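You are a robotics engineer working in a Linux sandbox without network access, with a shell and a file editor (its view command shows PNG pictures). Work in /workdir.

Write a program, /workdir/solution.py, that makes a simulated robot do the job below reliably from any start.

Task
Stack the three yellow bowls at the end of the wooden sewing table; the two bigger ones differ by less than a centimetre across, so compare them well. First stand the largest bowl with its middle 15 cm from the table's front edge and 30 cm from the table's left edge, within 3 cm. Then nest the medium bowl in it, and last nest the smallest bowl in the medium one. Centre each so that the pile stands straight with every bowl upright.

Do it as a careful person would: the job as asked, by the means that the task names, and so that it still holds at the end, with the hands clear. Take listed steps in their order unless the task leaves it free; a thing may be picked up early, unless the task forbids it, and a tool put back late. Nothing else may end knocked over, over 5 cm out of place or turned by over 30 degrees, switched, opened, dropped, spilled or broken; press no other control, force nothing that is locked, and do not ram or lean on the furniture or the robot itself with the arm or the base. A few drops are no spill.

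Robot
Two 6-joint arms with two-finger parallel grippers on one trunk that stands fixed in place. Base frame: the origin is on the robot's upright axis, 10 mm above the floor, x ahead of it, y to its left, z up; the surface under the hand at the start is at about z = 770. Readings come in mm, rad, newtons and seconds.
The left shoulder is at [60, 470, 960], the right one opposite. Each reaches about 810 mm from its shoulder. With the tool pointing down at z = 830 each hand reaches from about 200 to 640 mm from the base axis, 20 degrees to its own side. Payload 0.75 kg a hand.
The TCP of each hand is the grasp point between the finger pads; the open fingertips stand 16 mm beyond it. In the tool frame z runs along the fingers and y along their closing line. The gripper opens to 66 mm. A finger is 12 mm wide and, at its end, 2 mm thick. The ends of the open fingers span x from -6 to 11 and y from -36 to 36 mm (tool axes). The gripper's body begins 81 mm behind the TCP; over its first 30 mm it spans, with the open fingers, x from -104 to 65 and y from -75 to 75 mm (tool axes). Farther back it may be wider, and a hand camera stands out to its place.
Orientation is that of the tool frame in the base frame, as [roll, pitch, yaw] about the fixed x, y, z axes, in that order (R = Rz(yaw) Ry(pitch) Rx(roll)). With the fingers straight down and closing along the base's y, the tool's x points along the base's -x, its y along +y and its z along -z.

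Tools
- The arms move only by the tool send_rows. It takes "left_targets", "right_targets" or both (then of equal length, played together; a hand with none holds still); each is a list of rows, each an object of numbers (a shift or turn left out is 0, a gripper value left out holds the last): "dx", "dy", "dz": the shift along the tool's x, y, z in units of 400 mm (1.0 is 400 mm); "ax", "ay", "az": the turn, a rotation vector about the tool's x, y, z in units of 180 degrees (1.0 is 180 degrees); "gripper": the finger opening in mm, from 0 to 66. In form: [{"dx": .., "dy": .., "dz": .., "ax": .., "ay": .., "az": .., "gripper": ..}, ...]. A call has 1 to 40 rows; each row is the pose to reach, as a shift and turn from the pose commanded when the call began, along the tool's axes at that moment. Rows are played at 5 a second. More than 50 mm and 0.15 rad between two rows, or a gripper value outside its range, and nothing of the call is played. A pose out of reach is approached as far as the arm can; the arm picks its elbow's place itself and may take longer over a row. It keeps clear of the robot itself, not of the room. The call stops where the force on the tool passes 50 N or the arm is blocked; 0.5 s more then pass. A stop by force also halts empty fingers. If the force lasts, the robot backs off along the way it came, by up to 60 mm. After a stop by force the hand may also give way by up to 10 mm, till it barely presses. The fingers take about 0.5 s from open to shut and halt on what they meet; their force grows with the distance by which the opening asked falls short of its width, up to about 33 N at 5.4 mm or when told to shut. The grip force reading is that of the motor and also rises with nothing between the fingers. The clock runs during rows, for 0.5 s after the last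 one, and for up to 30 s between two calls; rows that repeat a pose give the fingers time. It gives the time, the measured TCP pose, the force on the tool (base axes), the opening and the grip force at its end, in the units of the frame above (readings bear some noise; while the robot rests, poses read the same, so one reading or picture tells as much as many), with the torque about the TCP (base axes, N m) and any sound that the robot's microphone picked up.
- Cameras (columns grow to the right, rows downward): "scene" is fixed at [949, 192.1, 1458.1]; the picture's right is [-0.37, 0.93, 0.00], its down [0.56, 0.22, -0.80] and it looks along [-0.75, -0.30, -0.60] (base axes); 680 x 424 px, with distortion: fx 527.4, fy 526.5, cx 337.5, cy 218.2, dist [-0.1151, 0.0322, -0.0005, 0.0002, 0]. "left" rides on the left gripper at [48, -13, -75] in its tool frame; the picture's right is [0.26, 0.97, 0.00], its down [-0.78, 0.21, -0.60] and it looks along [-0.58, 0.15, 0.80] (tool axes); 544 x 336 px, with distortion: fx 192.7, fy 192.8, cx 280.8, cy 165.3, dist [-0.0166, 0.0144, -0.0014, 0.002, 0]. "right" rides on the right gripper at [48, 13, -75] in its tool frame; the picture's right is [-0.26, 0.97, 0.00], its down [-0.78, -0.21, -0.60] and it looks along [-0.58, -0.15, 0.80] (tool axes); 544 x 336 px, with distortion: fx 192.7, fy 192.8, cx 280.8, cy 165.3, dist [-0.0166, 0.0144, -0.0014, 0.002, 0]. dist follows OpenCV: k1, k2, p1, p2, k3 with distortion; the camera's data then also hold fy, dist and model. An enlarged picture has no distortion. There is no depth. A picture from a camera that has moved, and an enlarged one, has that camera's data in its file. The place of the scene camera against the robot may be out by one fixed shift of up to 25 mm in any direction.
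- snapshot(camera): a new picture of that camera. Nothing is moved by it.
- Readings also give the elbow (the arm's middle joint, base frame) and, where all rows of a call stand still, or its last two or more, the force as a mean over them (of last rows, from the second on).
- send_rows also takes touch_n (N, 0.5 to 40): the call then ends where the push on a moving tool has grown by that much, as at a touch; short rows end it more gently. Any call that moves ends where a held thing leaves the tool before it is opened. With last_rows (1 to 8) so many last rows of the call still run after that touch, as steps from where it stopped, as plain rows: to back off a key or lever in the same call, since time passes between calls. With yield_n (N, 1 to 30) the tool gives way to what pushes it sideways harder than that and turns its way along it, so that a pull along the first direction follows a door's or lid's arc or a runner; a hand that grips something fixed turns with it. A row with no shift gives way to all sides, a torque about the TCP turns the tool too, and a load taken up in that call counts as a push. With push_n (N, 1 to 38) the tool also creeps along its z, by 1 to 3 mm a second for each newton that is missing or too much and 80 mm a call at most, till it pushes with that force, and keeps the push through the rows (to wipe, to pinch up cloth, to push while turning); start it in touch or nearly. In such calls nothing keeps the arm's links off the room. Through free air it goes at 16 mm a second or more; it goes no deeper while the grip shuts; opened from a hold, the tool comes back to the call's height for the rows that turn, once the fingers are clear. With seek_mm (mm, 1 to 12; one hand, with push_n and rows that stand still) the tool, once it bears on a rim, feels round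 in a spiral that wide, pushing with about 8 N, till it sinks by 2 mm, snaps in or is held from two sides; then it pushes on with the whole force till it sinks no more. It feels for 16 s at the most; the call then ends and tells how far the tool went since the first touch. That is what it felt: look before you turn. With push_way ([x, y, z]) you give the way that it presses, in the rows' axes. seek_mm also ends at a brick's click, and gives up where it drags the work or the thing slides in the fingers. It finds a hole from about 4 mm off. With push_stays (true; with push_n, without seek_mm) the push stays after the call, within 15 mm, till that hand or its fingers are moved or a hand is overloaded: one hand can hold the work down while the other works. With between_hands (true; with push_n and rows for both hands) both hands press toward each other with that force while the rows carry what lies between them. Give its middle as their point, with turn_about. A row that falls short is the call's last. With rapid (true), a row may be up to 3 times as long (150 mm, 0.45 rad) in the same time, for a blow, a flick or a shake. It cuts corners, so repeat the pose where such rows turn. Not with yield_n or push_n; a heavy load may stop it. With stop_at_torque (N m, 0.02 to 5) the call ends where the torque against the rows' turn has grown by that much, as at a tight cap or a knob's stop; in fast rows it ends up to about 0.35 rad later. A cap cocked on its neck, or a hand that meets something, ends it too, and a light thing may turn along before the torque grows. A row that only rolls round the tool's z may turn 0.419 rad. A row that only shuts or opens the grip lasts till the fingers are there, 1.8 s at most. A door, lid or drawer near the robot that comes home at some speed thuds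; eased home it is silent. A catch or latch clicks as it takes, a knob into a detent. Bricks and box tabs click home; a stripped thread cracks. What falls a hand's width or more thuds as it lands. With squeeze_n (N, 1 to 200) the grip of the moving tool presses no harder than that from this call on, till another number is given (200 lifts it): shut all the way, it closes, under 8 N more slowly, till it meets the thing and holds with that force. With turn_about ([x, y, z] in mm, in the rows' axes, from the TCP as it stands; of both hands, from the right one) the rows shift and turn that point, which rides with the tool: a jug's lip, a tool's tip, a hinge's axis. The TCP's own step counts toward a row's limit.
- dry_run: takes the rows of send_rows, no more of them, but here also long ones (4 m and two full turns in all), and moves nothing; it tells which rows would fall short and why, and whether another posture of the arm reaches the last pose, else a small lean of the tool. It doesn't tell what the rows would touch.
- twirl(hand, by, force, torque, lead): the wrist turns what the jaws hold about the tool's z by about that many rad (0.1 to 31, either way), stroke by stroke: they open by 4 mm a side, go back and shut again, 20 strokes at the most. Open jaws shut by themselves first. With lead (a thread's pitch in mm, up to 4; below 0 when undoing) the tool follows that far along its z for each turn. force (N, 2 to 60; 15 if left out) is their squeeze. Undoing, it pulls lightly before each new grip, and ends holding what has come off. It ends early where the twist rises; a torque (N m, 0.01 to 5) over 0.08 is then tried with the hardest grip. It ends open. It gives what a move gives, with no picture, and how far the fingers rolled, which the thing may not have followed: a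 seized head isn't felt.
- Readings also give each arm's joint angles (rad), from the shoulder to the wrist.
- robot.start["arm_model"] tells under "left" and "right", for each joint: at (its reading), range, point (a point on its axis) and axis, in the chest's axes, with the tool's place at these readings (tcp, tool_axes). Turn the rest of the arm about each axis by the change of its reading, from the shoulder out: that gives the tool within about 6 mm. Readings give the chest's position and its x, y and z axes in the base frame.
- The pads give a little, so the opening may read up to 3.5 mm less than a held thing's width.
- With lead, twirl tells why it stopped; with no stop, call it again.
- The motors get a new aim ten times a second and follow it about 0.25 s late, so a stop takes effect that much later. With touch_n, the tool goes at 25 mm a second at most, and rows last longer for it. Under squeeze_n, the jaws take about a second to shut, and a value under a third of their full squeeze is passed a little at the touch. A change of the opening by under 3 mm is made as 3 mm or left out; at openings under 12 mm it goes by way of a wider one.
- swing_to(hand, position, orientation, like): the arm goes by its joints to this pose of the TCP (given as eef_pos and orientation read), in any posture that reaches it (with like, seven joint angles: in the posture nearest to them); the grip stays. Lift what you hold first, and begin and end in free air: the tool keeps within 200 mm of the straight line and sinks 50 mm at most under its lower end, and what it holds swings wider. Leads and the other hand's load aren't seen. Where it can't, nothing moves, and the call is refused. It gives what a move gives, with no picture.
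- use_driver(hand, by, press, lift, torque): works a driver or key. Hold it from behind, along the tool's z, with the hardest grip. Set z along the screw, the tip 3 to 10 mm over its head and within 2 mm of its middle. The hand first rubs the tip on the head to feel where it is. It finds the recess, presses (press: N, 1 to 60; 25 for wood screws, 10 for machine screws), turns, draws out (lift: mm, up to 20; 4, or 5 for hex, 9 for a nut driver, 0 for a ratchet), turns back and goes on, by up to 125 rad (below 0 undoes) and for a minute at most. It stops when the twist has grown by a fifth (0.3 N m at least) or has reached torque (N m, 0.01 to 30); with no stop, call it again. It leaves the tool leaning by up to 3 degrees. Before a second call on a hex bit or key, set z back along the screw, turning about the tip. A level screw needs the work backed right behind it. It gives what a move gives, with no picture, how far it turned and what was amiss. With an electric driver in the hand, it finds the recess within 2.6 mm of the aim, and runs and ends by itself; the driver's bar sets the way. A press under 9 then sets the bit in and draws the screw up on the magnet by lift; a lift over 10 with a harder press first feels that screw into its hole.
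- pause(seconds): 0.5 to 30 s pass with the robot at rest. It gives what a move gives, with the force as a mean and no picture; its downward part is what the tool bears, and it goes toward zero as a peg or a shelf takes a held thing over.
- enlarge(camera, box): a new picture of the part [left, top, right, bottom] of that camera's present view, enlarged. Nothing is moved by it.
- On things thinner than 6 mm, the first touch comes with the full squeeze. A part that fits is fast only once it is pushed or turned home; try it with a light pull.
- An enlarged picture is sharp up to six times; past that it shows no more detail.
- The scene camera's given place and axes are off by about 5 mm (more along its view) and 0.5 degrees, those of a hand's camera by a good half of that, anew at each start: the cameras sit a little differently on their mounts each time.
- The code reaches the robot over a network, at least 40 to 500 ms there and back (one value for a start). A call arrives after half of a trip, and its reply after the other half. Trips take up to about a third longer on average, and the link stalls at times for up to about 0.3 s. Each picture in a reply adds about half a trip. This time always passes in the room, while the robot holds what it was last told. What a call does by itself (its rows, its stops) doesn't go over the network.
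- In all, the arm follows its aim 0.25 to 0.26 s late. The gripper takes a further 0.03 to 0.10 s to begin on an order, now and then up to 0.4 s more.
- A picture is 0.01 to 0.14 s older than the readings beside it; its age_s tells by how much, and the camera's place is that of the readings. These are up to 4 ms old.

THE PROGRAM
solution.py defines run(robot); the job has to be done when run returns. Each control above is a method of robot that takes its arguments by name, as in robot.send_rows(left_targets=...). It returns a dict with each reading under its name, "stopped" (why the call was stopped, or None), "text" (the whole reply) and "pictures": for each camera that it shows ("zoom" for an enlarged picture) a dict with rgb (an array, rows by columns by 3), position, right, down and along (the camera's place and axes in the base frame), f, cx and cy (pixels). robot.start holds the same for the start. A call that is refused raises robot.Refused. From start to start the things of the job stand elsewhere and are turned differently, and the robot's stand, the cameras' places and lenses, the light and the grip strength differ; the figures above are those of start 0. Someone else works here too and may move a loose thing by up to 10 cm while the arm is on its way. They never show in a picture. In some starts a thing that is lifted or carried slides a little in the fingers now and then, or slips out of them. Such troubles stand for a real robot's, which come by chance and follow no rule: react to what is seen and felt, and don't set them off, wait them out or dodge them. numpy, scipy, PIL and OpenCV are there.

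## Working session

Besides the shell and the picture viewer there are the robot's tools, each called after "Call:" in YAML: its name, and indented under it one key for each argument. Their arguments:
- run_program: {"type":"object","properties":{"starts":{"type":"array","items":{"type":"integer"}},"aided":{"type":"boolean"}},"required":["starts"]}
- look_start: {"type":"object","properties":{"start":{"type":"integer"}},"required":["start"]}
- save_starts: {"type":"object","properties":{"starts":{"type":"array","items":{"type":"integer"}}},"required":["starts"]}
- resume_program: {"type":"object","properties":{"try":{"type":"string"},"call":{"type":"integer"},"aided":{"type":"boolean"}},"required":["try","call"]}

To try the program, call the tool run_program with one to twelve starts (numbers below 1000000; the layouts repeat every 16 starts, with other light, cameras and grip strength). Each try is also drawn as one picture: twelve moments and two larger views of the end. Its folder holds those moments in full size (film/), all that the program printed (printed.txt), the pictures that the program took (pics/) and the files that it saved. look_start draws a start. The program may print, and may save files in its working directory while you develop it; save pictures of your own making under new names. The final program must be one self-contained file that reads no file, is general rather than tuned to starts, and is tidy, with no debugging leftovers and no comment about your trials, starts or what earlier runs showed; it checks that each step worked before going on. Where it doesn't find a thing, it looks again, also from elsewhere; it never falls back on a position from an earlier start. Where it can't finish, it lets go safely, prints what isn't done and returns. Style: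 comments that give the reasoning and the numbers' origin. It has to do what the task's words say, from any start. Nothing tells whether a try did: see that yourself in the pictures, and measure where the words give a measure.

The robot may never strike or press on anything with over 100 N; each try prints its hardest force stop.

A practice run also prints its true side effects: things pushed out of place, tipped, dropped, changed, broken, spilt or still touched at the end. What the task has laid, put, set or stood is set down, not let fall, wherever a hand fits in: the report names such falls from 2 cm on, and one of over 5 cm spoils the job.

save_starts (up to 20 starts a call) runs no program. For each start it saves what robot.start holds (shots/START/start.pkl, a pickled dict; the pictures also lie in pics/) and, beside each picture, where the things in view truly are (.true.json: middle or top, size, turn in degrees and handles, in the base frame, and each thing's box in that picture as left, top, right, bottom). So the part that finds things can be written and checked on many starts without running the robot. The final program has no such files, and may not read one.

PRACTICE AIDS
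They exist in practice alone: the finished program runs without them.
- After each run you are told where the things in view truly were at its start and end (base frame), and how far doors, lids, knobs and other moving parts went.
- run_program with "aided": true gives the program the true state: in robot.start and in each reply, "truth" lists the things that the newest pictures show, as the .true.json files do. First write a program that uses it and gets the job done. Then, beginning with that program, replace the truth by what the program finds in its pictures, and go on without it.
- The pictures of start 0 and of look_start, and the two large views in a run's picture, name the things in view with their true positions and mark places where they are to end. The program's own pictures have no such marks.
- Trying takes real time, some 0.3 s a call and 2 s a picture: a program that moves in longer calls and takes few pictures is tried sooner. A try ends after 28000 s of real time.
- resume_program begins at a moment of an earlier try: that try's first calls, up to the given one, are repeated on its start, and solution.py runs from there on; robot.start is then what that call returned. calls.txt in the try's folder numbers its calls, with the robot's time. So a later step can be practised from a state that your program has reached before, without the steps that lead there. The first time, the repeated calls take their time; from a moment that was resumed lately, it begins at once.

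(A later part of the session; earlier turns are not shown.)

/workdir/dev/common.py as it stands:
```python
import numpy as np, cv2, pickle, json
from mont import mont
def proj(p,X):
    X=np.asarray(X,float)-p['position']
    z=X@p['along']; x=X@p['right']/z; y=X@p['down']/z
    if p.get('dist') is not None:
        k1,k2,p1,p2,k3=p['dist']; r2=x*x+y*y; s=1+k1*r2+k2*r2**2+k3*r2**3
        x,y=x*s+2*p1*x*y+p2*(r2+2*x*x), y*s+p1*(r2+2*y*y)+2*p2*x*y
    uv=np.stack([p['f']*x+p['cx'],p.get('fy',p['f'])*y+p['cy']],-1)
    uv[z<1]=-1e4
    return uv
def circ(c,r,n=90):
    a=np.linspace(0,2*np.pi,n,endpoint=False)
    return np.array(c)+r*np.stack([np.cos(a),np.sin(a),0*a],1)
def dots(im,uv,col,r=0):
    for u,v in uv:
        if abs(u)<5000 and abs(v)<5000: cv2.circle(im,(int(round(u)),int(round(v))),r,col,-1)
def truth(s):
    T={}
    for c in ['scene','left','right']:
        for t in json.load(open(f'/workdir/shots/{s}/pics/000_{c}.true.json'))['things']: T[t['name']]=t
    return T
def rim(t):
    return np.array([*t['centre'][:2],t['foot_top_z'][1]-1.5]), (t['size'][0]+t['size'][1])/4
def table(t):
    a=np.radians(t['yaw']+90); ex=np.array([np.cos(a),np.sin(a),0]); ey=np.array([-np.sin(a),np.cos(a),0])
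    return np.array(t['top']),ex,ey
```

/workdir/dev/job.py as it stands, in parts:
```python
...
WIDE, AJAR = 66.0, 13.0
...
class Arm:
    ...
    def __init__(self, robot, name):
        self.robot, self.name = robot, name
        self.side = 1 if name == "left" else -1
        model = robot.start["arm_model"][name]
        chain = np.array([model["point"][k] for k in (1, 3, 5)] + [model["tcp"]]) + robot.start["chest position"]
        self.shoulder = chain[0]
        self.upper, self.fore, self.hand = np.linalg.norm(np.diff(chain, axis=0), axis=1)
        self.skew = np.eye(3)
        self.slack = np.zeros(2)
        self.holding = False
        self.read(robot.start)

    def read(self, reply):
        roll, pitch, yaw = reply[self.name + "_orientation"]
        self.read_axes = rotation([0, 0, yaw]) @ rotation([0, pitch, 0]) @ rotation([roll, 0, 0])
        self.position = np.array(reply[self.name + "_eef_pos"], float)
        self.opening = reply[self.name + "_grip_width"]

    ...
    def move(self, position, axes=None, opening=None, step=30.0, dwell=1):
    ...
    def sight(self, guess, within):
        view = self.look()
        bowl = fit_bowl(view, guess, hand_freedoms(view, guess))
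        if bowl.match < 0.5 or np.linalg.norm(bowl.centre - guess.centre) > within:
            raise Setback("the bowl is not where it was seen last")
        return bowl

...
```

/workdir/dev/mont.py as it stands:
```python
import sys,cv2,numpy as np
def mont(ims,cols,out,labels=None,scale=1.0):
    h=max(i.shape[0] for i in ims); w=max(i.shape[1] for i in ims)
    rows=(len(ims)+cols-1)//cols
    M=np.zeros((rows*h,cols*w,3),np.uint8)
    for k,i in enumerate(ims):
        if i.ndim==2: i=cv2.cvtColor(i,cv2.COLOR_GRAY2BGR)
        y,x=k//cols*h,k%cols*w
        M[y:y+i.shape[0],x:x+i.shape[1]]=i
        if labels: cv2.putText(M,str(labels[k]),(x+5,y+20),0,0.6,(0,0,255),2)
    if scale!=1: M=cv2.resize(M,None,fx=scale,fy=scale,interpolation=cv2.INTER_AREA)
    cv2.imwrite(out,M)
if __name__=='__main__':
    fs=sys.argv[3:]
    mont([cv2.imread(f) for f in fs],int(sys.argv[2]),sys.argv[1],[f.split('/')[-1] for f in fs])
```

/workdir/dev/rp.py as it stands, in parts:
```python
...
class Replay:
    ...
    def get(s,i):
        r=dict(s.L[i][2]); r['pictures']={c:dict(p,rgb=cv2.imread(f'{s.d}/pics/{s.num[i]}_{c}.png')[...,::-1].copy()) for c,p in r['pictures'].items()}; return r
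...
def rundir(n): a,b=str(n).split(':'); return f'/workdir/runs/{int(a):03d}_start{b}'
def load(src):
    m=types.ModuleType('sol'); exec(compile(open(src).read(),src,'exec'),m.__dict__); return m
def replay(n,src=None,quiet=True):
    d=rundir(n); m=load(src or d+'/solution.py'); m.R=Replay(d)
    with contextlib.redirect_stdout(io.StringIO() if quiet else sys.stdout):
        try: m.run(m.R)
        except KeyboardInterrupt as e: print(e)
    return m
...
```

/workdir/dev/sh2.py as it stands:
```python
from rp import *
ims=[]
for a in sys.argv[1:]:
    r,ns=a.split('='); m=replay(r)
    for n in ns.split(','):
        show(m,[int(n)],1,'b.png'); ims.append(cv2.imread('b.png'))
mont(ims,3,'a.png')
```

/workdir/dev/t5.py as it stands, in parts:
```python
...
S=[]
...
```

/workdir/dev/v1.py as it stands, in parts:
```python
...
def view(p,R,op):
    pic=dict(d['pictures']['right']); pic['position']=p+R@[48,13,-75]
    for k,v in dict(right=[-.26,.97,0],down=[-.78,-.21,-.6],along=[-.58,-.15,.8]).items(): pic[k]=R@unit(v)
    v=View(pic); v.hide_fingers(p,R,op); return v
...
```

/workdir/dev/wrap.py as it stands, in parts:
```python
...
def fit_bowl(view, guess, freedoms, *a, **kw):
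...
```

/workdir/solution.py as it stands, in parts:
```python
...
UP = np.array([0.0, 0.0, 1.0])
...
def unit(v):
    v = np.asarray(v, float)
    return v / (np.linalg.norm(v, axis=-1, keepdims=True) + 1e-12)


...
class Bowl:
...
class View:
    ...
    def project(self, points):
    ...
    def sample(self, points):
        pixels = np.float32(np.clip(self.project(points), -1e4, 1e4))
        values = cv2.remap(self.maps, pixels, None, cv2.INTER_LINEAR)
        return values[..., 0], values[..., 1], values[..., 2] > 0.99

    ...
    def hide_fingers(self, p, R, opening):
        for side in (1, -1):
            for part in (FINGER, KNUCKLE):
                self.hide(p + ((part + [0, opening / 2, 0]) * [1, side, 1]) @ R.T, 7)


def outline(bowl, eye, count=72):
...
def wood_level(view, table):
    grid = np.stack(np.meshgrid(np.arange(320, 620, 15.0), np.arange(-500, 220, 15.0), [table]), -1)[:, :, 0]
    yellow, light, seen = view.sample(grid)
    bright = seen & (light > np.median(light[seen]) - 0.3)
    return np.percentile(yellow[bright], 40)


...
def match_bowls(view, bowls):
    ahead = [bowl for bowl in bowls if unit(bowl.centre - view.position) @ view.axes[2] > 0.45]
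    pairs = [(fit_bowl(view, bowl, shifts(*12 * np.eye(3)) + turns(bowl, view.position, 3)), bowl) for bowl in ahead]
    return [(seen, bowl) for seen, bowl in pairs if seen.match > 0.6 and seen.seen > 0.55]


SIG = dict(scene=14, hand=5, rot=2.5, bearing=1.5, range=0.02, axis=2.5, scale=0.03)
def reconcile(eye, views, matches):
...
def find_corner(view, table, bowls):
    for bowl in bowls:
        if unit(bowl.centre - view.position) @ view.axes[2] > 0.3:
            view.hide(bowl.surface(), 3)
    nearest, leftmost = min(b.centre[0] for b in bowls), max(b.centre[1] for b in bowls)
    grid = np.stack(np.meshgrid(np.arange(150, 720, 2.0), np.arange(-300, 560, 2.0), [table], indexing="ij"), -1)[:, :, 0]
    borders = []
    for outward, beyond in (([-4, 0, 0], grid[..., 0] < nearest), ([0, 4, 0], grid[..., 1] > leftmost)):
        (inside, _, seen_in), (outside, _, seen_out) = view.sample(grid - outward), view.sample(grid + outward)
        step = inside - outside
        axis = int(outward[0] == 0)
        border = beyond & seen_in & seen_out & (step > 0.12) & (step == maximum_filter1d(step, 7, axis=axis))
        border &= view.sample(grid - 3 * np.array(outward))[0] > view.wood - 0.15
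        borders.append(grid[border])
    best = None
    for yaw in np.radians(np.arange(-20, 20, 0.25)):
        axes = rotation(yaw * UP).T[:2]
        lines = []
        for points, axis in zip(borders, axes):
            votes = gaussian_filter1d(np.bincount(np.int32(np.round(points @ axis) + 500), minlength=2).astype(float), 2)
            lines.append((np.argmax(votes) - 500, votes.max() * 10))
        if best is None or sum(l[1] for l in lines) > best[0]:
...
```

View /workdir/dev/a.png

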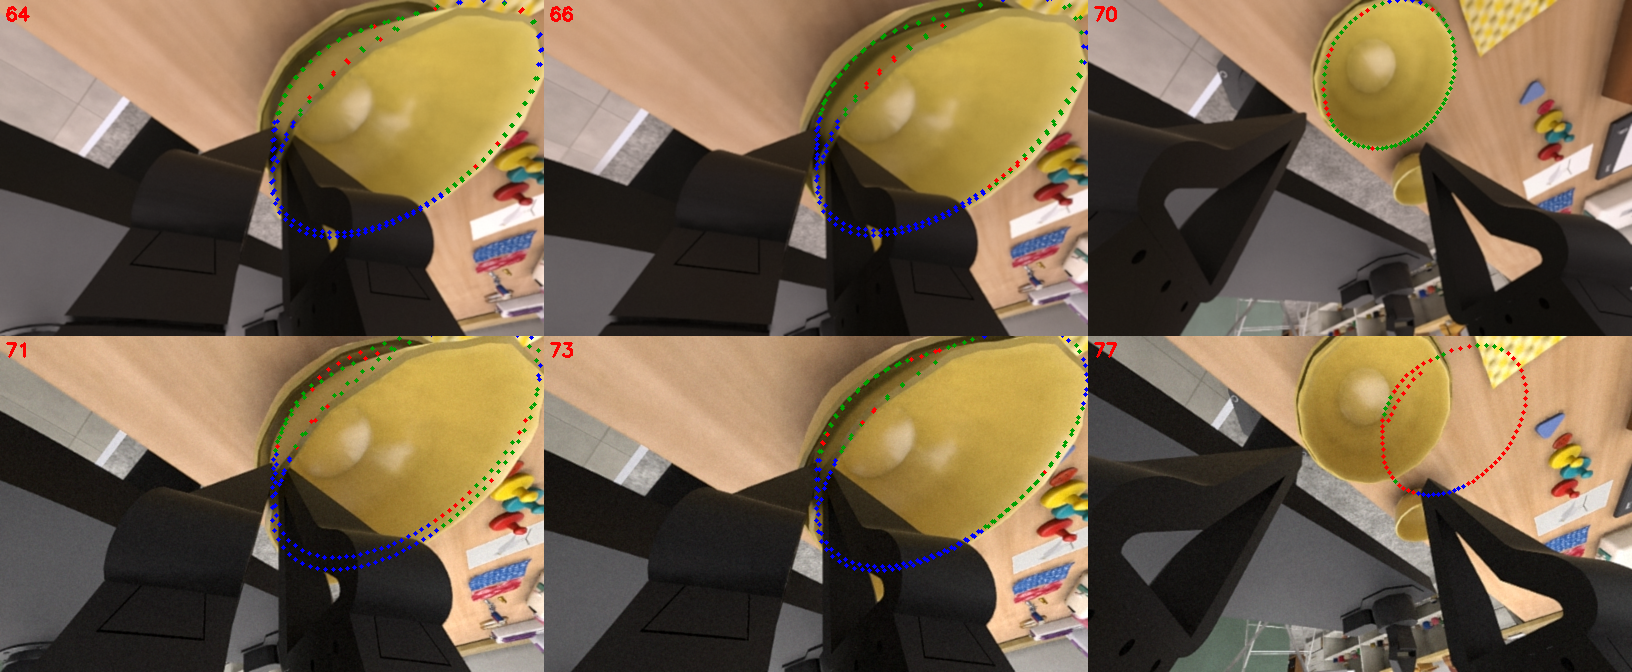

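```bash
cd /workdir/dev; cat > mkres.py <<'E'
import pickle,sys
from rp import rundir
L=pickle.load(open(rundir(sys.argv[1])+'/log.pkl','rb'))
calls=[(L[int(i)][0],L[int(i)][1]) for i in sys.argv[2:]]
open('/workdir/solution.py','w').write(f'''import numpy as np
CALLS={calls!r}
def run(robot):
    for name,kw in CALLS:
        r=getattr(robot,name)(**kw)
        h='left' if 'left_targets' in kw else 'right'
        print(r.get(h+'_eef_pos'),r.get(h+'_grip_width'),[l for l in r['text'].split('\\n') if 'thud' in l or 'sound' in l])
        s=robot.snapshot(camera=h)
        print('   ',[(t['name'][0],t['centre'],t['tilt']) for t in s['truth'] if t['name'].endswith('bowl')])
''')
E
python3 mkres.py 11:10 67 68 69
```

```text
(no output)
```

Call:
resume_program:
  try: "011_start10"
  call: 66
  aided: true

```text
start 10: the program ran to its end; ended at 108 s after 6 calls; force stops 0; side effects: none; picture: runs/012_start10/film.png
truly, at the start (base frame, mm): large bowl middle [508.0, -205.0, 825.0], turned 89.0 degrees; sewing table top top [528.0, -1115.0, 780.0], turned -91.0 degrees; medium bowl middle [411.0, 189.0, 823.0], turned -120.0 degrees; small bowl middle [346.0, -181.0, 813.0], turned 70.0 degrees; marking chalk middle [599.0, -217.0, 784.0], turned 49.0 degrees; coat button middle [617.0, -275.0, 783.0], turned 113.0 degrees; pattern weight middle [617.0, -316.0, 799.0], turned 89.0 degrees; pattern weight middle [636.0, -376.0, 799.0], turned 89.0 degrees; pattern weight middle [615.0, -436.0, 799.0], turned 89.0 degrees; hem piece middle [616.0, -14.0, 781.0], its own corners [[699.0, -88.0, 781.0], [704.0, 49.0, 781.0], [537.0, 58.0, 781.0], [532.0, -79.0, 782.0]], 100% lying open
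truly, at the end (base frame, mm): large bowl middle [416.0, 7.0, 825.0], turned 115.0 degrees; sewing table top top [528.0, -1115.0, 780.0], turned -91.0 degrees; medium bowl middle [416.0, 7.0, 834.0], turned -134.0 degrees; small bowl middle [346.0, -181.0, 813.0], turned 70.0 degrees; hem piece middle [616.0, -14.0, 781.0], its own corners [[699.0, -88.0, 781.0], [704.0, 49.0, 781.0], [537.0, 58.0, 781.0], [532.0, -79.0, 782.0]], 100% lying open; pattern weight middle [615.0, -436.0, 799.0], turned 89.0 degrees; pattern weight middle [617.0, -316.0, 799.0], turned 89.0 degrees; pattern weight middle [636.0, -376.0, 799.0], turned 89.0 degrees; marking chalk middle [599.0, -217.0, 784.0], turned 49.0 degrees; hand crank machine bobbin drawer middle [740.0, 23.0, 806.0], slid to 0.0 (shut 0.0, open 55.0); coat button middle [617.0, -275.0, 783.0], turned 113.0 degrees; tracing sheet middle [634.0, -596.0, 781.0], its own corners [[723.0, -667.0, 780.0], [724.0, -527.0, 780.0], [544.0, -525.0, 780.0], [543.0, -665.0, 781.0]], 100% lying open
truly, parts that move: hand crank machine crank turns from 0 (shut) to 360 (open) degrees: 0 at the start, 0 to 0 on the way, 0 at the end; hand crank machine bobbin drawer slides from 0 (shut) to 55 (open) mm: 0 at the start, 0 to 0 on the way, 0 at the end; light pad key slides from 0 (shut) to 3 (open) mm: -0 at the start, -0 to -0 on the way, -0 at the end; hand crank machine needle bar slides from 0 (shut) to 24 (open) mm: 0 at the start, 0 to 0 on the way, 0 at the end; zippers drawer slides from 0 (shut) to 328 (open) mm: 53.9 at the start, 53.9 to 53.9 on the way, 53.9 at the end; hand crank machine presser foot slides from 0 (shut) to 13 (open) mm: 0 at the start, 0 to 0 on the way, 0 at the end
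[393.8, 31.9, 880.8] 13.6 []
    [('l', [431.0, -12.0, 825.0], 0), ('m', [432.0, -13.0, 845.0], 1), ('s', [346.0, -181.0, 813.0], 0)]
[391.2, 35.5, 924.9] 13.0 []
    [('l', [416.0, 7.0, 825.0], 0), ('m', [416.0, 7.0, 834.0], 0), ('s', [346.0, -181.0, 813.0], 0)]
[372.2, 62.6, 986.3] 65.8 []
    [('l', [416.0, 7.0, 825.0], 0), ('m', [416.0, 7.0, 834.0], 0), ('s', [346.0, -181.0, 813.0], 0)]
```

```bash
cd /workdir/dev; cat > exp_head.py <<'E'

def T(robot, arm, tag=''):
    s = robot.snapshot(camera=arm.name)
    print(tag, arm.position.round(0), arm.opening, *[f"{t['name'][0]}{np.array(t['centre']).astype(int)}/{t['tilt']}" for t in s['truth'] if t['name'].endswith('bowl')])
    return {t['name'][0]: t for t in s['truth'] if t['name'].endswith('bowl')}
def mkarm(robot, name):
    import pickle
    r = robot.pause(seconds=0.5)
    st = dict(r); st['arm_model'] = MODEL
    class R: 
        start = st
        def __getattr__(s, n): return getattr(robot, n)
    return Arm(R(), name)
E
cat > mkexp.sh <<'E'
cd /workdir/dev && (cat vis.py job.py; python3 -c "
import pickle;print('MODEL=',repr(pickle.load(open('/workdir/runs/011_start10/log.pkl','rb'))[0][2]['arm_model']))"; cat exp_head.py $1) > ../solution.py && python3 -m py_compile ../solution.py && rm -rf ../__pycache__
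E
cat > x1.py <<'E'
def run(robot):
    arm = mkarm(robot, 'left'); arm.slack = np.array([-1., -1]); T(robot, arm)
    axes = arm.axes
    arm.move(arm.position + 4 * arm.side * axes[:, 1], opening=AJAR, dwell=4); T(robot, arm)
    p = arm.position
    for k in range(1, 9):
        arm.move(p + 7 * k * unit(UP - axes[:, 2]), step=8); T(robot, arm)
        if k in (2, 4): robot.snapshot(camera='scene')
E
sh mkexp.sh x1.py
```

```text
(no output)
```

Call:
resume_program:
  try: "011_start10"
  call: 66
  aided: true

```text
start 10: the program ran to its end; ended at 118 s after 22 calls; force stops 0; side effects: none; picture: runs/013_start10/film.png
truly, at the start (base frame, mm): large bowl middle [508.0, -205.0, 825.0], turned 89.0 degrees; sewing table top top [528.0, -1115.0, 780.0], turned -91.0 degrees; medium bowl middle [411.0, 189.0, 823.0], turned -120.0 degrees; small bowl middle [346.0, -181.0, 813.0], turned 70.0 degrees; marking chalk middle [599.0, -217.0, 784.0], turned 49.0 degrees; coat button middle [617.0, -275.0, 783.0], turned 113.0 degrees; pattern weight middle [617.0, -316.0, 799.0], turned 89.0 degrees; pattern weight middle [636.0, -376.0, 799.0], turned 89.0 degrees; pattern weight middle [615.0, -436.0, 799.0], turned 89.0 degrees; hem piece middle [616.0, -14.0, 781.0], its own corners [[699.0, -88.0, 781.0], [704.0, 49.0, 781.0], [537.0, 58.0, 781.0], [532.0, -79.0, 782.0]], 100% lying open
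truly, at the end (base frame, mm): large bowl middle [403.0, 24.0, 825.0], turned 114.0 degrees; sewing table top top [528.0, -1115.0, 780.0], turned -91.0 degrees; medium bowl middle [403.0, 24.0, 835.0], turned -134.0 degrees; small bowl middle [346.0, -181.0, 813.0], turned 70.0 degrees; hem piece middle [616.0, -14.0, 781.0], its own corners [[699.0, -88.0, 781.0], [704.0, 49.0, 781.0], [537.0, 58.0, 781.0], [532.0, -79.0, 782.0]], 100% lying open; marking chalk middle [599.0, -217.0, 784.0], turned 49.0 degrees; hand crank machine bobbin drawer middle [740.0, 23.0, 806.0], slid to 0.0 (shut 0.0, open 55.0); pattern weight middle [615.0, -436.0, 799.0], turned 89.0 degrees; pattern weight middle [617.0, -316.0, 799.0], turned 89.0 degrees; pattern weight middle [636.0, -376.0, 799.0], turned 89.0 degrees; coat button middle [617.0, -275.0, 783.0], turned 113.0 degrees; tracing sheet middle [634.0, -596.0, 781.0], its own corners [[723.0, -667.0, 780.0], [724.0, -527.0, 780.0], [544.0, -525.0, 780.0], [543.0, -665.0, 781.0]], 100% lying open
truly, parts that move: hand crank machine bobbin drawer slides from 0 (shut) to 55 (open) mm: 0 at the start, 0 to 0 on the way, 0 at the end; zippers drawer slides from 0 (shut) to 328 (open) mm: 53.9 at the start, 53.9 to 53.9 on the way, 53.9 at the end; hand crank machine presser foot slides from 0 (shut) to 13 (open) mm: 0 at the start, 0 to 0 on the way, 0 at the end
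 [391.  35. 880.] 4.8 l[432 -12 825]/0 m[433 -13 845]/1 s[ 346 -181  813]/0
 [394.  32. 881.] 13.6 l[431 -12 825]/0 m[432 -13 845]/1 s[ 346 -181  813]/0
 [394.  32. 884.] 13.0 l[431 -12 825]/1 m[432 -13 846]/2 s[ 346 -181  813]/0
 [393.  34. 885.] 13.0 l[429  -9 826]/3 m[430 -10 847]/4 s[ 346 -181  813]/0
 [391.  36. 896.] 13.2 l[424  -3 831]/12 m[427  -6 848]/14 s[ 346 -181  813]/0
 [394.  33. 916.] 12.8 l[420   2 834]/21 m[424  -3 851]/23 s[ 346 -181  813]/0
 [391.  36. 917.] 13.0 l[416   6 835]/22 m[420   1 851]/24 s[ 346 -181  813]/0
 [391.  35. 930.] 13.0 l[404  23 825]/1 m[403  23 835]/1 s[ 346 -181  813]/0
 [390.  37. 930.] 13.0 l[403  24 825]/0 m[403  24 835]/0 s[ 346 -181  813]/0
 [390.  36. 935.] 13.0 l[403  24 825]/0 m[403  24 835]/0 s[ 346 -181  813]/0
```

```bash
cd /workdir/runs; f(){ grep -v "fit \(close_up\|match\|inspect\|sight\)" $1/log.txt | grep -v "park<\|overview" | sed 's/ err \[[^]]*\]//; s/ F\[[^]]*\]//' | cut -c1-100; }; f 011_start15 | grep -B7 -A2 "setback: the pile" | head -24; echo; f 011_start12 | grep -B6 -A9 "setback" | head -50
```

```text
      TRUE s [ 315 -219  836] tilt 1 foot 803 R 56.0
      depth 22
116 t140 r nest<step n7 at [ 312 -276  945] w4.7   
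117 t143 r nest<step n11 at [346 -96 940] w4.7   
      TRUE s [375 -50 915] tilt 2 foot 882 R 56.0
      depth 22
   118 fit nest [386.  -47.5 857.8] R75.4 tilt [0. 0.] d [ 6.4  2.7 -0. ] m0.56 s0.35 l
setback: the pile is not where it was seen last
119 t144 r put_back<run n3 at [347 -95 952] w4.7   
120 t147 r put_back<run n11 at [ 270 -260  954] w4.7   
--
      TRUE s [ 313 -216  837] tilt 0 foot 804 R 56.0
      depth 22
139 t174 r nest<step n7 at [ 310 -272  944] w4.5   
140 t177 r nest<step n11 at [348 -95 941] w4.5   
      TRUE s [377 -50 914] tilt 2 foot 881 R 56.0
      depth 22
   141 fit nest [386.4 -47.9 858. ] R75.4 tilt [0. 0.] d [ 6.8  2.2 -0. ] m0.54 s0.33 l
setback: the pile is not where it was seen last
142 t179 r put_back<run n2 at [348 -95 952] w4.5   
143 t181 r put_back<run n10 at [ 266 -256  955] w4.5   

 47 t61 r pick<stand n5 at [305 -43 858] w44.6   
 49 t62 r settle<pick n2 at [304 -46 857] w44.6   
 50 t64 r pick<stand n5 at [304 -46 857] w4.3   
 51 t66 r pick<stand n5 at [304 -46 886] w4.0   
      TRUE l [355   6 842] tilt 1 foot 798 R 73.5
      depth 11
setback: the bowl has slid toward the fingertips
 53 t67 r put_back<run n3 at [303 -47 876] w4.0   
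 54 t69 r release<put_back n5 at [304 -48 876] w12.9   
 55 t71 r release<put_back n8 at [302 -50 925] w12.9   
      TRUE l [355   6 830] tilt 0 foot 786 R 73.5
 63 t81 l pick<stand n14 at [282  70 962] w43.9   
 65 t83 l pick<stand n6 at [295  55 895] w43.9   
 67 t84 l pick<stand n5 at [303  52 862] w43.9   
 69 t87 l pick<stand n5 at [303  52 861] w3.3   
 70 t88 l pick<stand n5 at [303  54 883] w3.3   
--
 91 t110 l pick<nest n5 at [302 219 862] w43.9   
 93 t112 l pick<nest n5 at [302 219 861] w3.3   
 94 t114 l pick<nest n5 at [301 221 889] w3.3   
      TRUE m [346 173 856] tilt 1 foot 814 R 69.75
      depth 24
 96 t116 l nest<step n7 at [302 220 960] w0.0 stopped in row 6 (left hand): the held thing left the 
setback: the bowl is not in the fingers
      TRUE m [312 214 828] tilt 0 foot 786 R 69.75
103 t122 l pick<nest n10 at [268 308 967] w43.9   
105 t125 l pick<nest n7 at [280 277 896] w43.9   
107 t127 l pick<nest n5 at [282 272 865] w43.9   
109 t129 l pick<nest n5 at [281 273 864] w5.0   
110 t130 l pick<nest n5 at [281 272 894] w4.6   
      TRUE m [311 214 859] tilt 1 foot 816 R 69.75
      depth 23
112 t133 l nest<step n7 at [281 272 973] w4.6   
```

```bash
cd /workdir/dev; cat > lastz.py <<'E'
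import glob,cv2,sys
from mont import mont
ims=[];lab=[]
for d in sorted(glob.glob('/workdir/runs/01[01]_start*'),key=lambda d:int(d.split('start')[-1])):
    f=sorted(glob.glob(d+'/pics/*_zoom.png'))[-1]
    ims.append(cv2.resize(cv2.imread(f),(400,250),interpolation=cv2.INTER_AREA)); lab.append(d.split('start')[-1])
mont(ims,4,'a.png',lab)
E
python3 lastz.py
```

```text
(no output)
```

View /workdir/dev/a.png

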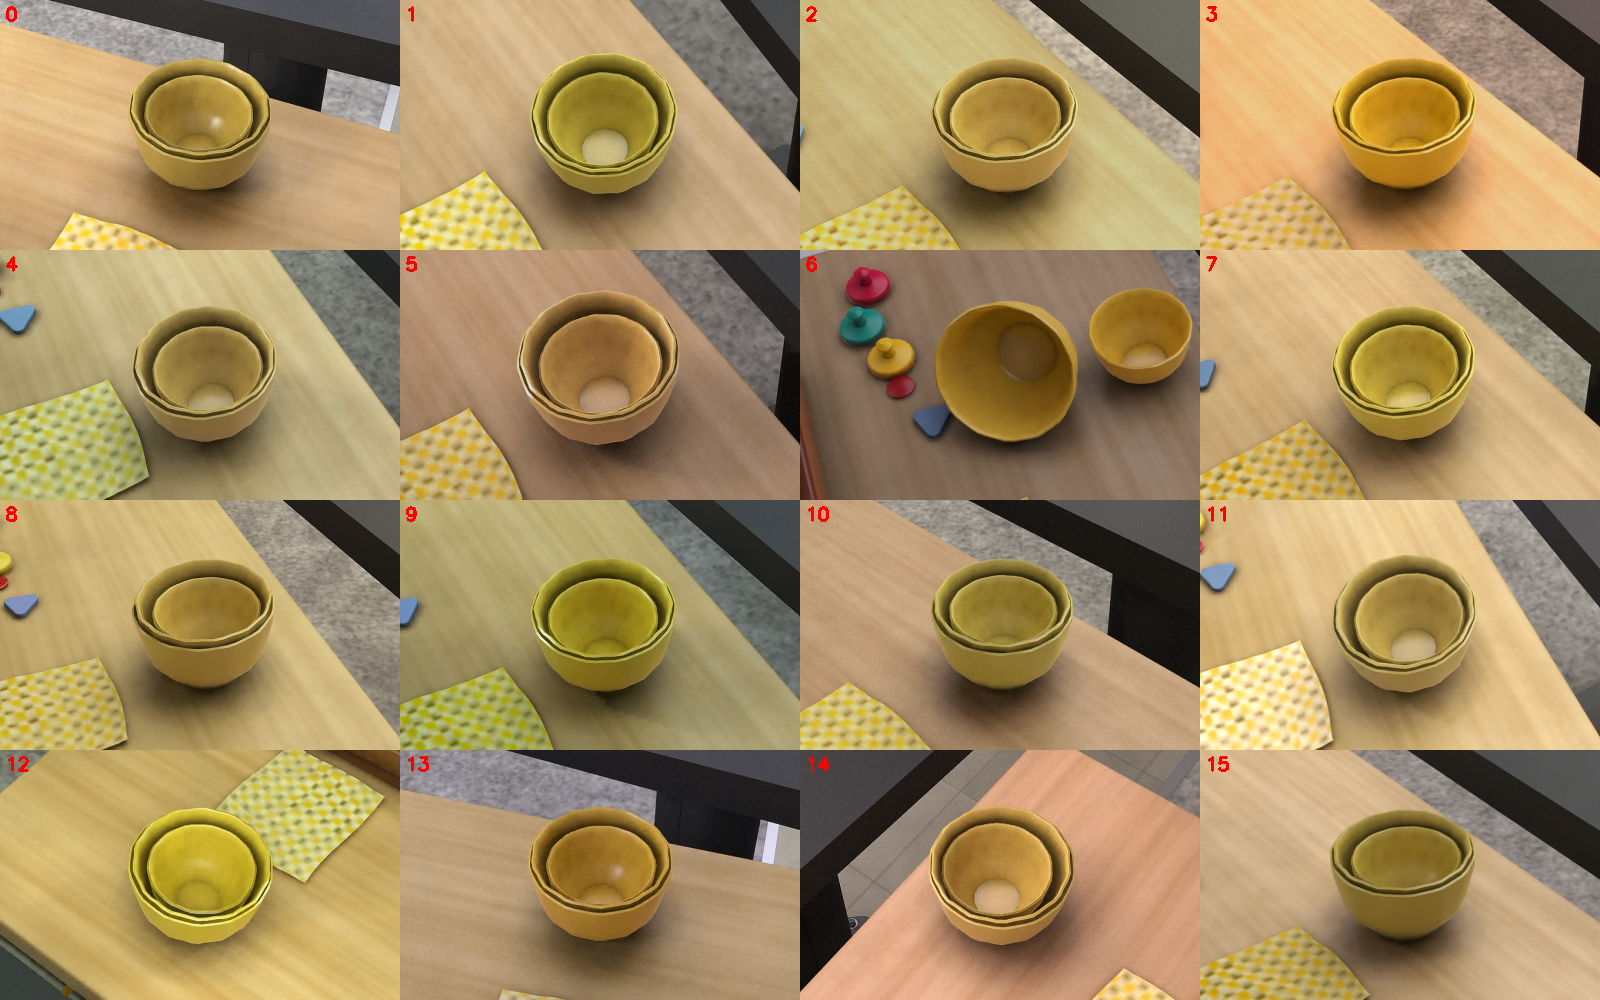

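```bash
cd /workdir/dev; grep "fit nest" ../runs/011_start15/log.txt | cut -c1-130; python3 sh2.py 11:15=118,164,166; cat t5.py; python3 t5.py 10 11
```

```text
    91 fit nest [385.2 -41.7 858.8] R75.4 tilt [0. 0.] d [-1.7  2.1 -0.3] m0.90 s0.28 l err [ 2.2  4.3 -3. ]
    93 fit nest [384.7 -41.7 858.5] R75.4 tilt [0. 0.] d [-0.5  0.  -0.3] m1.00 s0.24 l err [ 1.7  4.3 -3.3]
   118 fit nest [386.  -47.5 857.8] R75.4 tilt [0. 0.] d [ 6.4  2.7 -0. ] m0.56 s0.35 l err [ 4.   0.5 -4. ]
   141 fit nest [386.4 -47.9 858. ] R75.4 tilt [0. 0.] d [ 6.8  2.2 -0. ] m0.54 s0.33 l err [ 4.4  0.1 -3.8]
   164 fit nest [388.3 -48.3 858.3] R75.4 tilt [0. 0.] d [8.4 2.1 0. ] m0.64 s0.35 l err [ 6.3 -0.3 -3.5]
   166 fit nest [388.9 -49.  858.4] R75.4 tilt [0. 0.] d [ 0.5 -0.6  0.1] m1.00 s0.26 l err [ 6.9 -1.  -3.4]
import vis,copy
from vis import *
from rp import Replay,rundir,pickle,sys,glob
from scipy.spatial.transform import Rotation as Rot
from common import rim
np.set_printoptions(precision=1,suppress=True,linewidth=200)
G=pickle.load(open('goals.pkl','rb')); TT=pickle.load(open('truth.pkl','rb'))
S=[]
for n in sys.argv[1:]:
  for d in sorted(glob.glob(f'/workdir/runs/{int(n):03d}_start*')):
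    R=Replay(d); s=int(d.split('start')[-1]); P=[]
    for i,l in enumerate(R.L[:22]):
        if 'left_eef_pos' in l[2]: rd=l[2]
        elif l[2]['pictures']: P+=[(c,p,rd) for c,p in R.get(i)['pictures'].items()]
    sc=View(P[0][1]); sc.wood=wood_level(sc,780); B=find_bowls(sc,780); B2=[]
    if len(B)!=3 or P[1][0]!='zoom': print('skip',s); continue
    for c,p,_ in P[1:4]:
        v=View(p); v.wood=sc.wood; b=min(B,key=lambda b:np.linalg.norm(v.project(b.centre-[0,0,30])-v.size/2)); B2.append(fit_bowl(v,b,standing(b,0.04)))
    V=[]
    for h in('left','right'):
        c,p,rd=[x for x in P if x[0]==h][0]; v=View(p); v.hide_fingers(np.array(rd[h+'_eef_pos']),Rot.from_euler('xyz',rd[h+'_orientation']).as_matrix(),66); v.wood=wood_level(v,780); V.append(v)
    S.append((s,sc,B2,V,[match_bowls(v,B2) for v in V]))
def ev(verbose=False,**kw):
    keep=dict(SIG); SIG.update(kw); E=[]
    for s,sc,B,V,M in S:
        V=copy.deepcopy(V); k,t=reconcile(sc.position,V,M); W=lambda X:sc.position+t+k*(X-sc.position)
        B=sorted([Bowl(W(b.centre),k*b.radius) for b in B],key=lambda b:-b.radius); table=W(780*UP)[2]
        tc=np.array([rim(TT[s%16][n+' bowl'])[0] for n in ('large','medium','small')]); bc=np.array([b.centre for b in B])
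        C,ax,ln=find_corner(V[0],table,B); g=C+150*ax[0]-300*ax[1]; off=(bc-tc).mean(0)
        ke=np.linalg.norm((bc-bc.mean(0))[:,:2])/np.linalg.norm((tc-tc.mean(0))[:,:2])
        E.append(np.r_[(g-off-G[s%16][0]),100*(ke-1),np.degrees(np.arctan2(ax[0,1],ax[0,0])-G[s%16][1]),off])
        if verbose: print(s,E[-1],np.round(ln),[len(m) for m in M])
    print(kw,np.mean(E,0),np.std(E,0)); SIG.update(keep)
ev(True)
for kw in(dict(scene=8),dict(hand=3),dict(range=0.05),dict(axis=9)): ev(**kw)
0 [ 0.2  0.5 -0.5  0.2  0.3  1.2  2.5 -0.4] [509. 261.] [2, 3]
1 [ 0.2  0.9 -1.   0.7 -0.5 -0.7 -2.  -3.3] [397. 237.] [2, 2]
2 [ 2.2 -5.1 -0.1  0.3 -1.1 -6.9  2.9 -1.9] [489. 160.] [2, 1]
3 [ 3.2  3.4 -1.   1.2 -0.5  0.  -7.3  2.4] [534. 184.] [2, 2]
4 [16.9 11.1 -1.3  1.5 -4.2 -3.8 -4.3 -8.9] [561. 121.] [1, 2]
5 [ 3.9 -6.6 -0.4  0.3 -0.9 -4.7 -3.2 -1.9] [457. 355.] [2, 2]
10 [  7.6   1.2  -1.4   0.9   1.5   1.7 -10.2  -1.8] [308. 246.] [1, 2]
11 [-9.3  8.7 -0.5  0.8 -2.5 14.   0.8 -6.8] [383. 178.] [1, 2]
12 [ -5.5  14.7  -4.    4.1   0.2   7.3  -7.9 -13. ] [491. 275.] [2, 2]
13 [-16.2   7.1  -2.1   1.6  -0.4  -3.    0.3  -8.4] [238. 209.] [2, 2]
14 [ 5.5  3.6 -1.5  0.2  0.1  6.2 -4.2 -2.4] [526. 243.] [2, 2]
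15 [-1.4  3.7 -1.8  1.3 -0.9  2.8 -1.6 -3.1] [350. 268.] [2, 2]
6 [-3.3  3.2 -2.1  2.1  0.3 -0.4  1.8 -5.3] [390. 115.] [2, 2]
7 [ 1.6 -0.9 -0.9 -0.3  0.5  4.9  1.4  3. ] [464. 271.] [2, 2]
8 [ 0.7  1.7 -1.4  1.1  0.   4.7  0.5 -0.8] [394. 123.] [2, 2]
9 [-0.3 -3.8 -1.   0.2 -0.2 -2.1  0.9 -3.8] [463. 132.] [2, 2]
{} [ 0.4  2.7 -1.3  1.  -0.5  1.3 -1.9 -3.5] [7.1 5.5 0.9 1.  1.3 5.1 3.9 4. ]
{'scene': 8} [ 0.5  1.9 -1.3  1.  -0.5  1.  -2.7 -2. ] [7.3 6.  1.  1.1 1.4 6.3 4.1 4.6]
{'hand': 3} [ 0.6  2.4 -1.3  1.  -0.4  1.4 -1.6 -3.9] [6.1 6.3 1.  1.1 1.3 5.  4.  4.2]
{'range': 0.05} [ 1.1  2.9 -1.3  1.  -0.5  1.5 -1.2 -3. ] [5.8 5.7 0.9 1.  1.3 5.3 4.1 4.1]
{'axis': 9} [ 0.8  2.4 -1.3  1.1 -0.4  0.5 -2.3 -3.9] [6.9 6.3 1.  1.1 1.3 4.6 3.7 4.6]
```

View /workdir/dev/a.png

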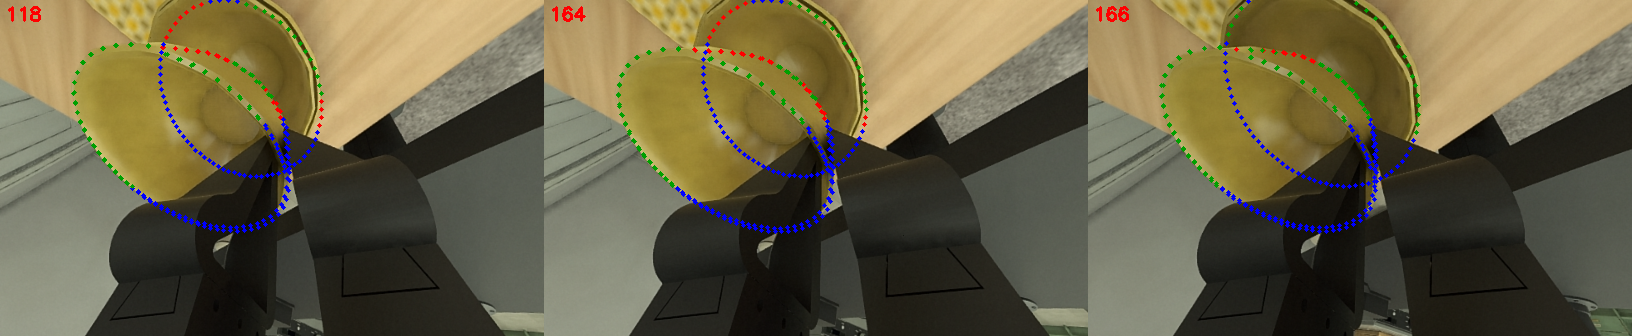

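```bash
cd /workdir/dev; cat > shc.py <<'E'
from rp import *
ims=[]
for r in sys.argv[1:]:
    d=rundir(r); m=load(d+'/solution.py'); m.R=Replay(d); fc=m.find_corner; out=[]
    def f(view,table,bowls):
        x=fc(view,table,bowls); out.append((view,x)); raise KeyboardInterrupt
    m.find_corner=f
    with contextlib.redirect_stdout(io.StringIO()):
        try: m.run(m.R)
        except KeyboardInterrupt: pass
    v,(C,ax,ln)=out[0]; im=v.rgb[...,::-1].copy()
    dots(im,v.project(C+np.outer(np.arange(0,400,20),ax[0])),(0,0,255),1); dots(im,v.project(C-np.outer(np.arange(0,700,20),ax[1])),(255,0,0),1)
    ims.append(im)
mont(ims,3,'a.png',sys.argv[1:])
E
python3 shc.py 11:13 11:11 11:12
```

```text
(no output)
```

View /workdir/dev/a.png

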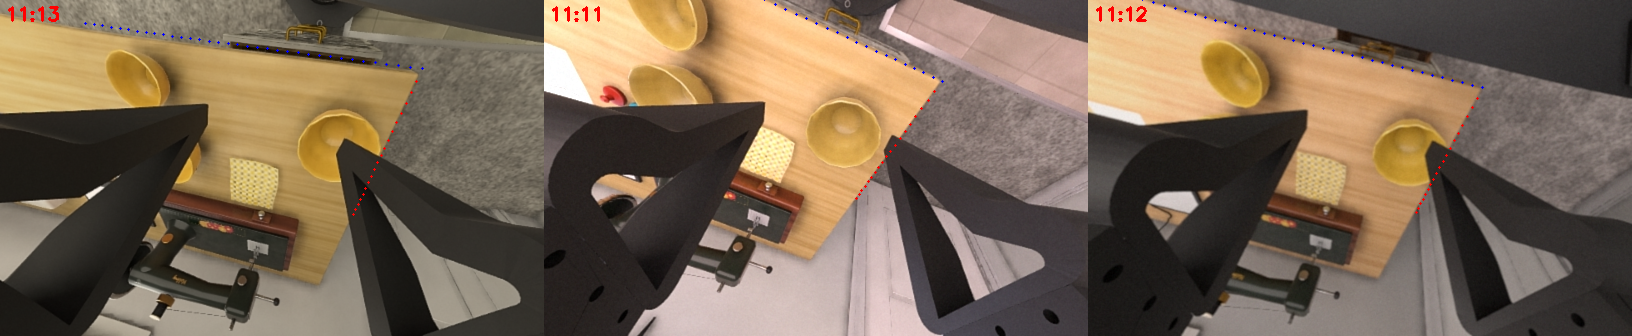

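```bash
cd /workdir/dev; cat > t6.py <<'E'
import vis
from vis import *
from rp import *
np.set_printoptions(precision=1,suppress=True,linewidth=200)
from common import rim
TT=pickle.load(open('truth.pkl','rb'))
A=[]
for d in sorted(glob.glob('/workdir/runs/01[01]_start*'),key=lambda d:int(d.split('start')[-1])):
    s=int(d.split('start')[-1]); m=replay(f"{d.split('/')[-1][:3]}:{s}")
    o=[]
    for arm,name in(('right','large bowl'),('left','medium bowl')):
        c,R=rim(TT[s%16][name])[:2]; rows=[]
        for f in m.FITS:
            if f['who'] in('match_bowls','sight') and np.linalg.norm(f['fit'].centre-c)<30 and f['fit'].match>.7 and f['fit'].seen>.5 and (f['pos'][1]>0)==(arm=='left'):
                b=f['fit']; ray=(f['pos']-b.centre)*R/b.radius
                rows.append((f['pos'][2]-c[2], f['pos'][2]-c[2]-ray@b.axis))
        rows=np.array(rows[:4]); o.append(str(rows[:,1]))
        if len(rows)==4: A.append(rows[:,1]-rows[0,1])
    print(s,*o)
print(rows[:,0],np.mean(A,0),np.std(A,0))
E
python3 t6.py; cat common.py | head -30
```

```text
0 [1.2 3.1 0.9] [0.7 2.2 3. ]
1 [0.6 4.4 1.8] [ 0.7  1.7 -0.2]
2 [-4.2] [-4.1 -0.4  1. ]
3 [-0.8] [2.9 5.7 7.1 6. ]
4 [-4.3] [-1.6  0.3  2.3]
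5 [2.] [-3.  -1.8 -1.9]
6 [ 5.3 -3.  -4.1 -2.2] [18.8]
7 [8.7 6.  6.1 2.6] [13.7  5.5  4.6  4. ]
8 [ 4.2 -1.5 -0.1  0.2] [13.6 -0.3  3.6  2.5]
9 [5.  6.5] [ 7.3 -1.   0.5 -0.9]
10 [ 8.4  1.5  2.4 -0.7] [11.5  4.6  0.9 -0.4]
11 [-10.8  -3.9  -2.3  -2.8] [ 2.3  2.3 -6.8]
12 [4.5 1.  1.4 1.3] [ 9.2 -0.9  1.7  0.8]
13 [ 1.5 -0.9 -0.7 -2.3] [3.1 1.8 4.9 4.4]
14 [3.9 0.6] [4.8 4.4 5.4]
15 [-1.] [ 7.2 -0.4  0.5  0.9]
[333.2 178.1  98.8  66.1] [ 0.  -5.1 -4.3 -5.1] [0.  5.1 5.4 5.4]
import numpy as np, cv2, pickle, json
from mont import mont
def proj(p,X):
    X=np.asarray(X,float)-p['position']
    z=X@p['along']; x=X@p['right']/z; y=X@p['down']/z
    if p.get('dist') is not None:
        k1,k2,p1,p2,k3=p['dist']; r2=x*x+y*y; s=1+k1*r2+k2*r2**2+k3*r2**3
        x,y=x*s+2*p1*x*y+p2*(r2+2*x*x), y*s+p1*(r2+2*y*y)+2*p2*x*y
    uv=np.stack([p['f']*x+p['cx'],p.get('fy',p['f'])*y+p['cy']],-1)
    uv[z<1]=-1e4
    return uv
def circ(c,r,n=90):
    a=np.linspace(0,2*np.pi,n,endpoint=False)
    return np.array(c)+r*np.stack([np.cos(a),np.sin(a),0*a],1)
def dots(im,uv,col,r=0):
    for u,v in uv:
        if abs(u)<5000 and abs(v)<5000: cv2.circle(im,(int(round(u)),int(round(v))),r,col,-1)
def truth(s):
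    T={}
    for c in ['scene','left','right']:
        for t in json.load(open(f'/workdir/shots/{s}/pics/000_{c}.true.json'))['things']: T[t['name']]=t
    return T
def rim(t):
    return np.array([*t['centre'][:2],t['foot_top_z'][1]-1.5]), (t['size'][0]+t['size'][1])/4
def table(t):
    a=np.radians(t['yaw']+90); ex=np.array([np.cos(a),np.sin(a),0]); ey=np.array([-np.sin(a),np.cos(a),0])
    return np.array(t['top']),ex,ey
```

```bash
cd /workdir/dev; cat > t7.py <<'E'
import vis
from vis import *
from rp import *
np.set_printoptions(precision=2,suppress=True,linewidth=200)
rng=np.random.default_rng(0)
def fill(view,bowl):
    P,N=outline(bowl,view.position)
    yi,_,si=view.sample((P-8*N)[None]); yo,_,so=view.sample((P+8*N)[None]); s=si&so
    return ((yi-yo>0.1)&(yi>view.wood+0.05))[s].mean() if s.sum()>3 else 0
pos={'nest':[],'sight':[]};neg={'nest':[],'sight':[]}
for s in range(6,16):
    m=replay(f'11:{s}')
    for f in m.FITS:
        if f['who'] in pos and not(s==6 and f['n']>28) and (f['who']=='nest' or f['fit'].match>.5):
            v=f['view']; pos[f['who']].append((f['fit'].match,fill(v,f['fit'])))
            for k in range(6 if f['who']=='nest' else 2):
                a=rng.uniform(0,6.3); r=rng.uniform(20,100); g=f['guess']; g=Bowl(f['fit'].centre+r*np.array([np.cos(a),np.sin(a),0]),g.radius)
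                b=fit_bowl(v,g,f['freedoms'])
                if np.linalg.norm(b.centre-f['fit'].centre)>12: neg[f['who']].append((b.match,fill(v,b),b.seen,r))
for k in pos:
    P=np.array(pos[k]);N=np.array(neg[k]); print(k,len(P),len(N)); print(np.sort(P[:,0])[:10],np.sort(P[:,1])[:10]); print(np.sort(N[:,0])[::-1][:14],np.sort(N[:,1])[::-1][:14]); print(np.sort(P.sum(1))[:8],np.sort(N[:,:2].sum(1))[::-1][:8])
E
python3 t7.py
```

```text
nest 38 226
[0.5 0.6 0.6 0.9 0.9 0.9 0.9 0.9 1.  1. ] [0.9 0.9 0.9 0.9 0.9 0.9 0.9 1.  1.  1. ]
[0.5 0.4 0.4 0.4 0.4 0.4 0.4 0.4 0.3 0.3 0.3 0.3 0.3 0.3] [1.  0.8 0.7 0.7 0.6 0.6 0.6 0.6 0.6 0.6 0.6 0.5 0.5 0.5]
[1.4 1.5 1.5 1.9 1.9 1.9 1.9 1.9] [1.5 1.1 1.1 1.  1.  1.  1.  0.9]
sight 128 168
[0.5 0.6 0.7 0.7 0.8 0.8 0.8 0.8 0.8 0.8] [0.5 0.7 0.7 0.7 0.7 0.8 0.8 0.8 0.8 0.8]
[0.8 0.7 0.7 0.7 0.7 0.6 0.6 0.6 0.6 0.6 0.6 0.6 0.6 0.5] [1.  0.9 0.9 0.9 0.9 0.9 0.9 0.8 0.8 0.8 0.8 0.8 0.8 0.8]
[1.2 1.3 1.5 1.5 1.5 1.5 1.6 1.6] [1.6 1.5 1.5 1.5 1.5 1.5 1.5 1.4]
```

```bash
cd /workdir/dev; python3 - <<'E'
s=open('vis.py').read()
old=s[s.index("        (inside, _, seen_in), (outside"):s.index("        borders.append(grid[border])")]
new='''        (y_in, l_in, seen_in), (y_out, l_out, seen_out) = view.sample(grid - outward), view.sample(grid + outward)
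        step = y_in - y_out + 0.4 * np.abs(l_in - l_out)
        axis = int(outward[0] == 0)
        border = beyond & seen_in & seen_out & (step > 0.15) & (step == maximum_filter1d(step, 7, axis=axis))
        for inward in (2, 4, 6):
            yellow, light, _ = view.sample(grid - inward * np.array(outward))
            border &= (yellow > view.wood - 0.2) & (light > view.wood_light - 0.5)
'''
s=s.replace(old,new)
s=s.replace("    return np.percentile(yellow[bright], 40)","    view.wood_light = np.median(light[bright])\n    return np.percentile(yellow[bright], 40)")
open('vis.py','w').write(s)
t=open('t5.py').read()
t=t.replace("R.L[:22]","R.L[:95]").replace("""    S.append((s,sc,B2,V,[match_bowls(v,B2) for v in V]))""","""    M=[match_bowls(v,B2) for v in V]
    def hv(x):
        c,p,rd=x; v=View(p); v.hide_fingers(np.array(rd[c+'_eef_pos']),Rot.from_euler('xyz',rd[c+'_orientation']).as_matrix(),rd[c+'_grip_width']); v.wood=V[0].wood; return v
    for x in [x for x in P if x[0]=='left' and x[2]['left_eef_pos'][2]>1080][1:]:
        V[0]=hv(x); V[0].wood=wood_level(V[0],780); M[0]=match_bowls(V[0],B2)
    v=hv([x for x in P if x[0]=='left' and x[2]['left_eef_pos'][2]<1000 and x[2]['left_eef_pos'][1]>150][0]); V.append(v); M.append(match_bowls(v,[max(B2,key=lambda b:b.centre[1])]))
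    S.append((s,sc,B2,V,M))""").replace("k,t=reconcile(sc.position,V,M)","k,t=reconcile(sc.position,V[:SIG.get('n',3)],M)").replace("SIG.update(keep)","SIG.clear(); SIG.update(keep)").replace("for kw in(","for kw in(dict(n=2),dict(range=0.01),")
open('t5.py','w').write(t)
E
python3 t5.py 10 11
```

```text
Traceback (most recent call last):
  File "/workdir/dev/t5.py", line 27, in <module>
    v=hv([x for x in P if x[0]=='left' and x[2]['left_eef_pos'][2]<1000 and x[2]['left_eef_pos'][1]>150][0]); V.append(v); M.append(match_bowls(v,[max(B2,key=lambda b:b.centre[1])]))
         ~~~~~~~~~~~~~~~~~~~~~~~~~~~~~~~~~~~~~~~~~~~~~~~~~~~~~~~~~~~~~~~~~~~~~~~~~~~~~~~~~~~~~~~~~~~~~~~^^^
IndexError: list index out of range
```

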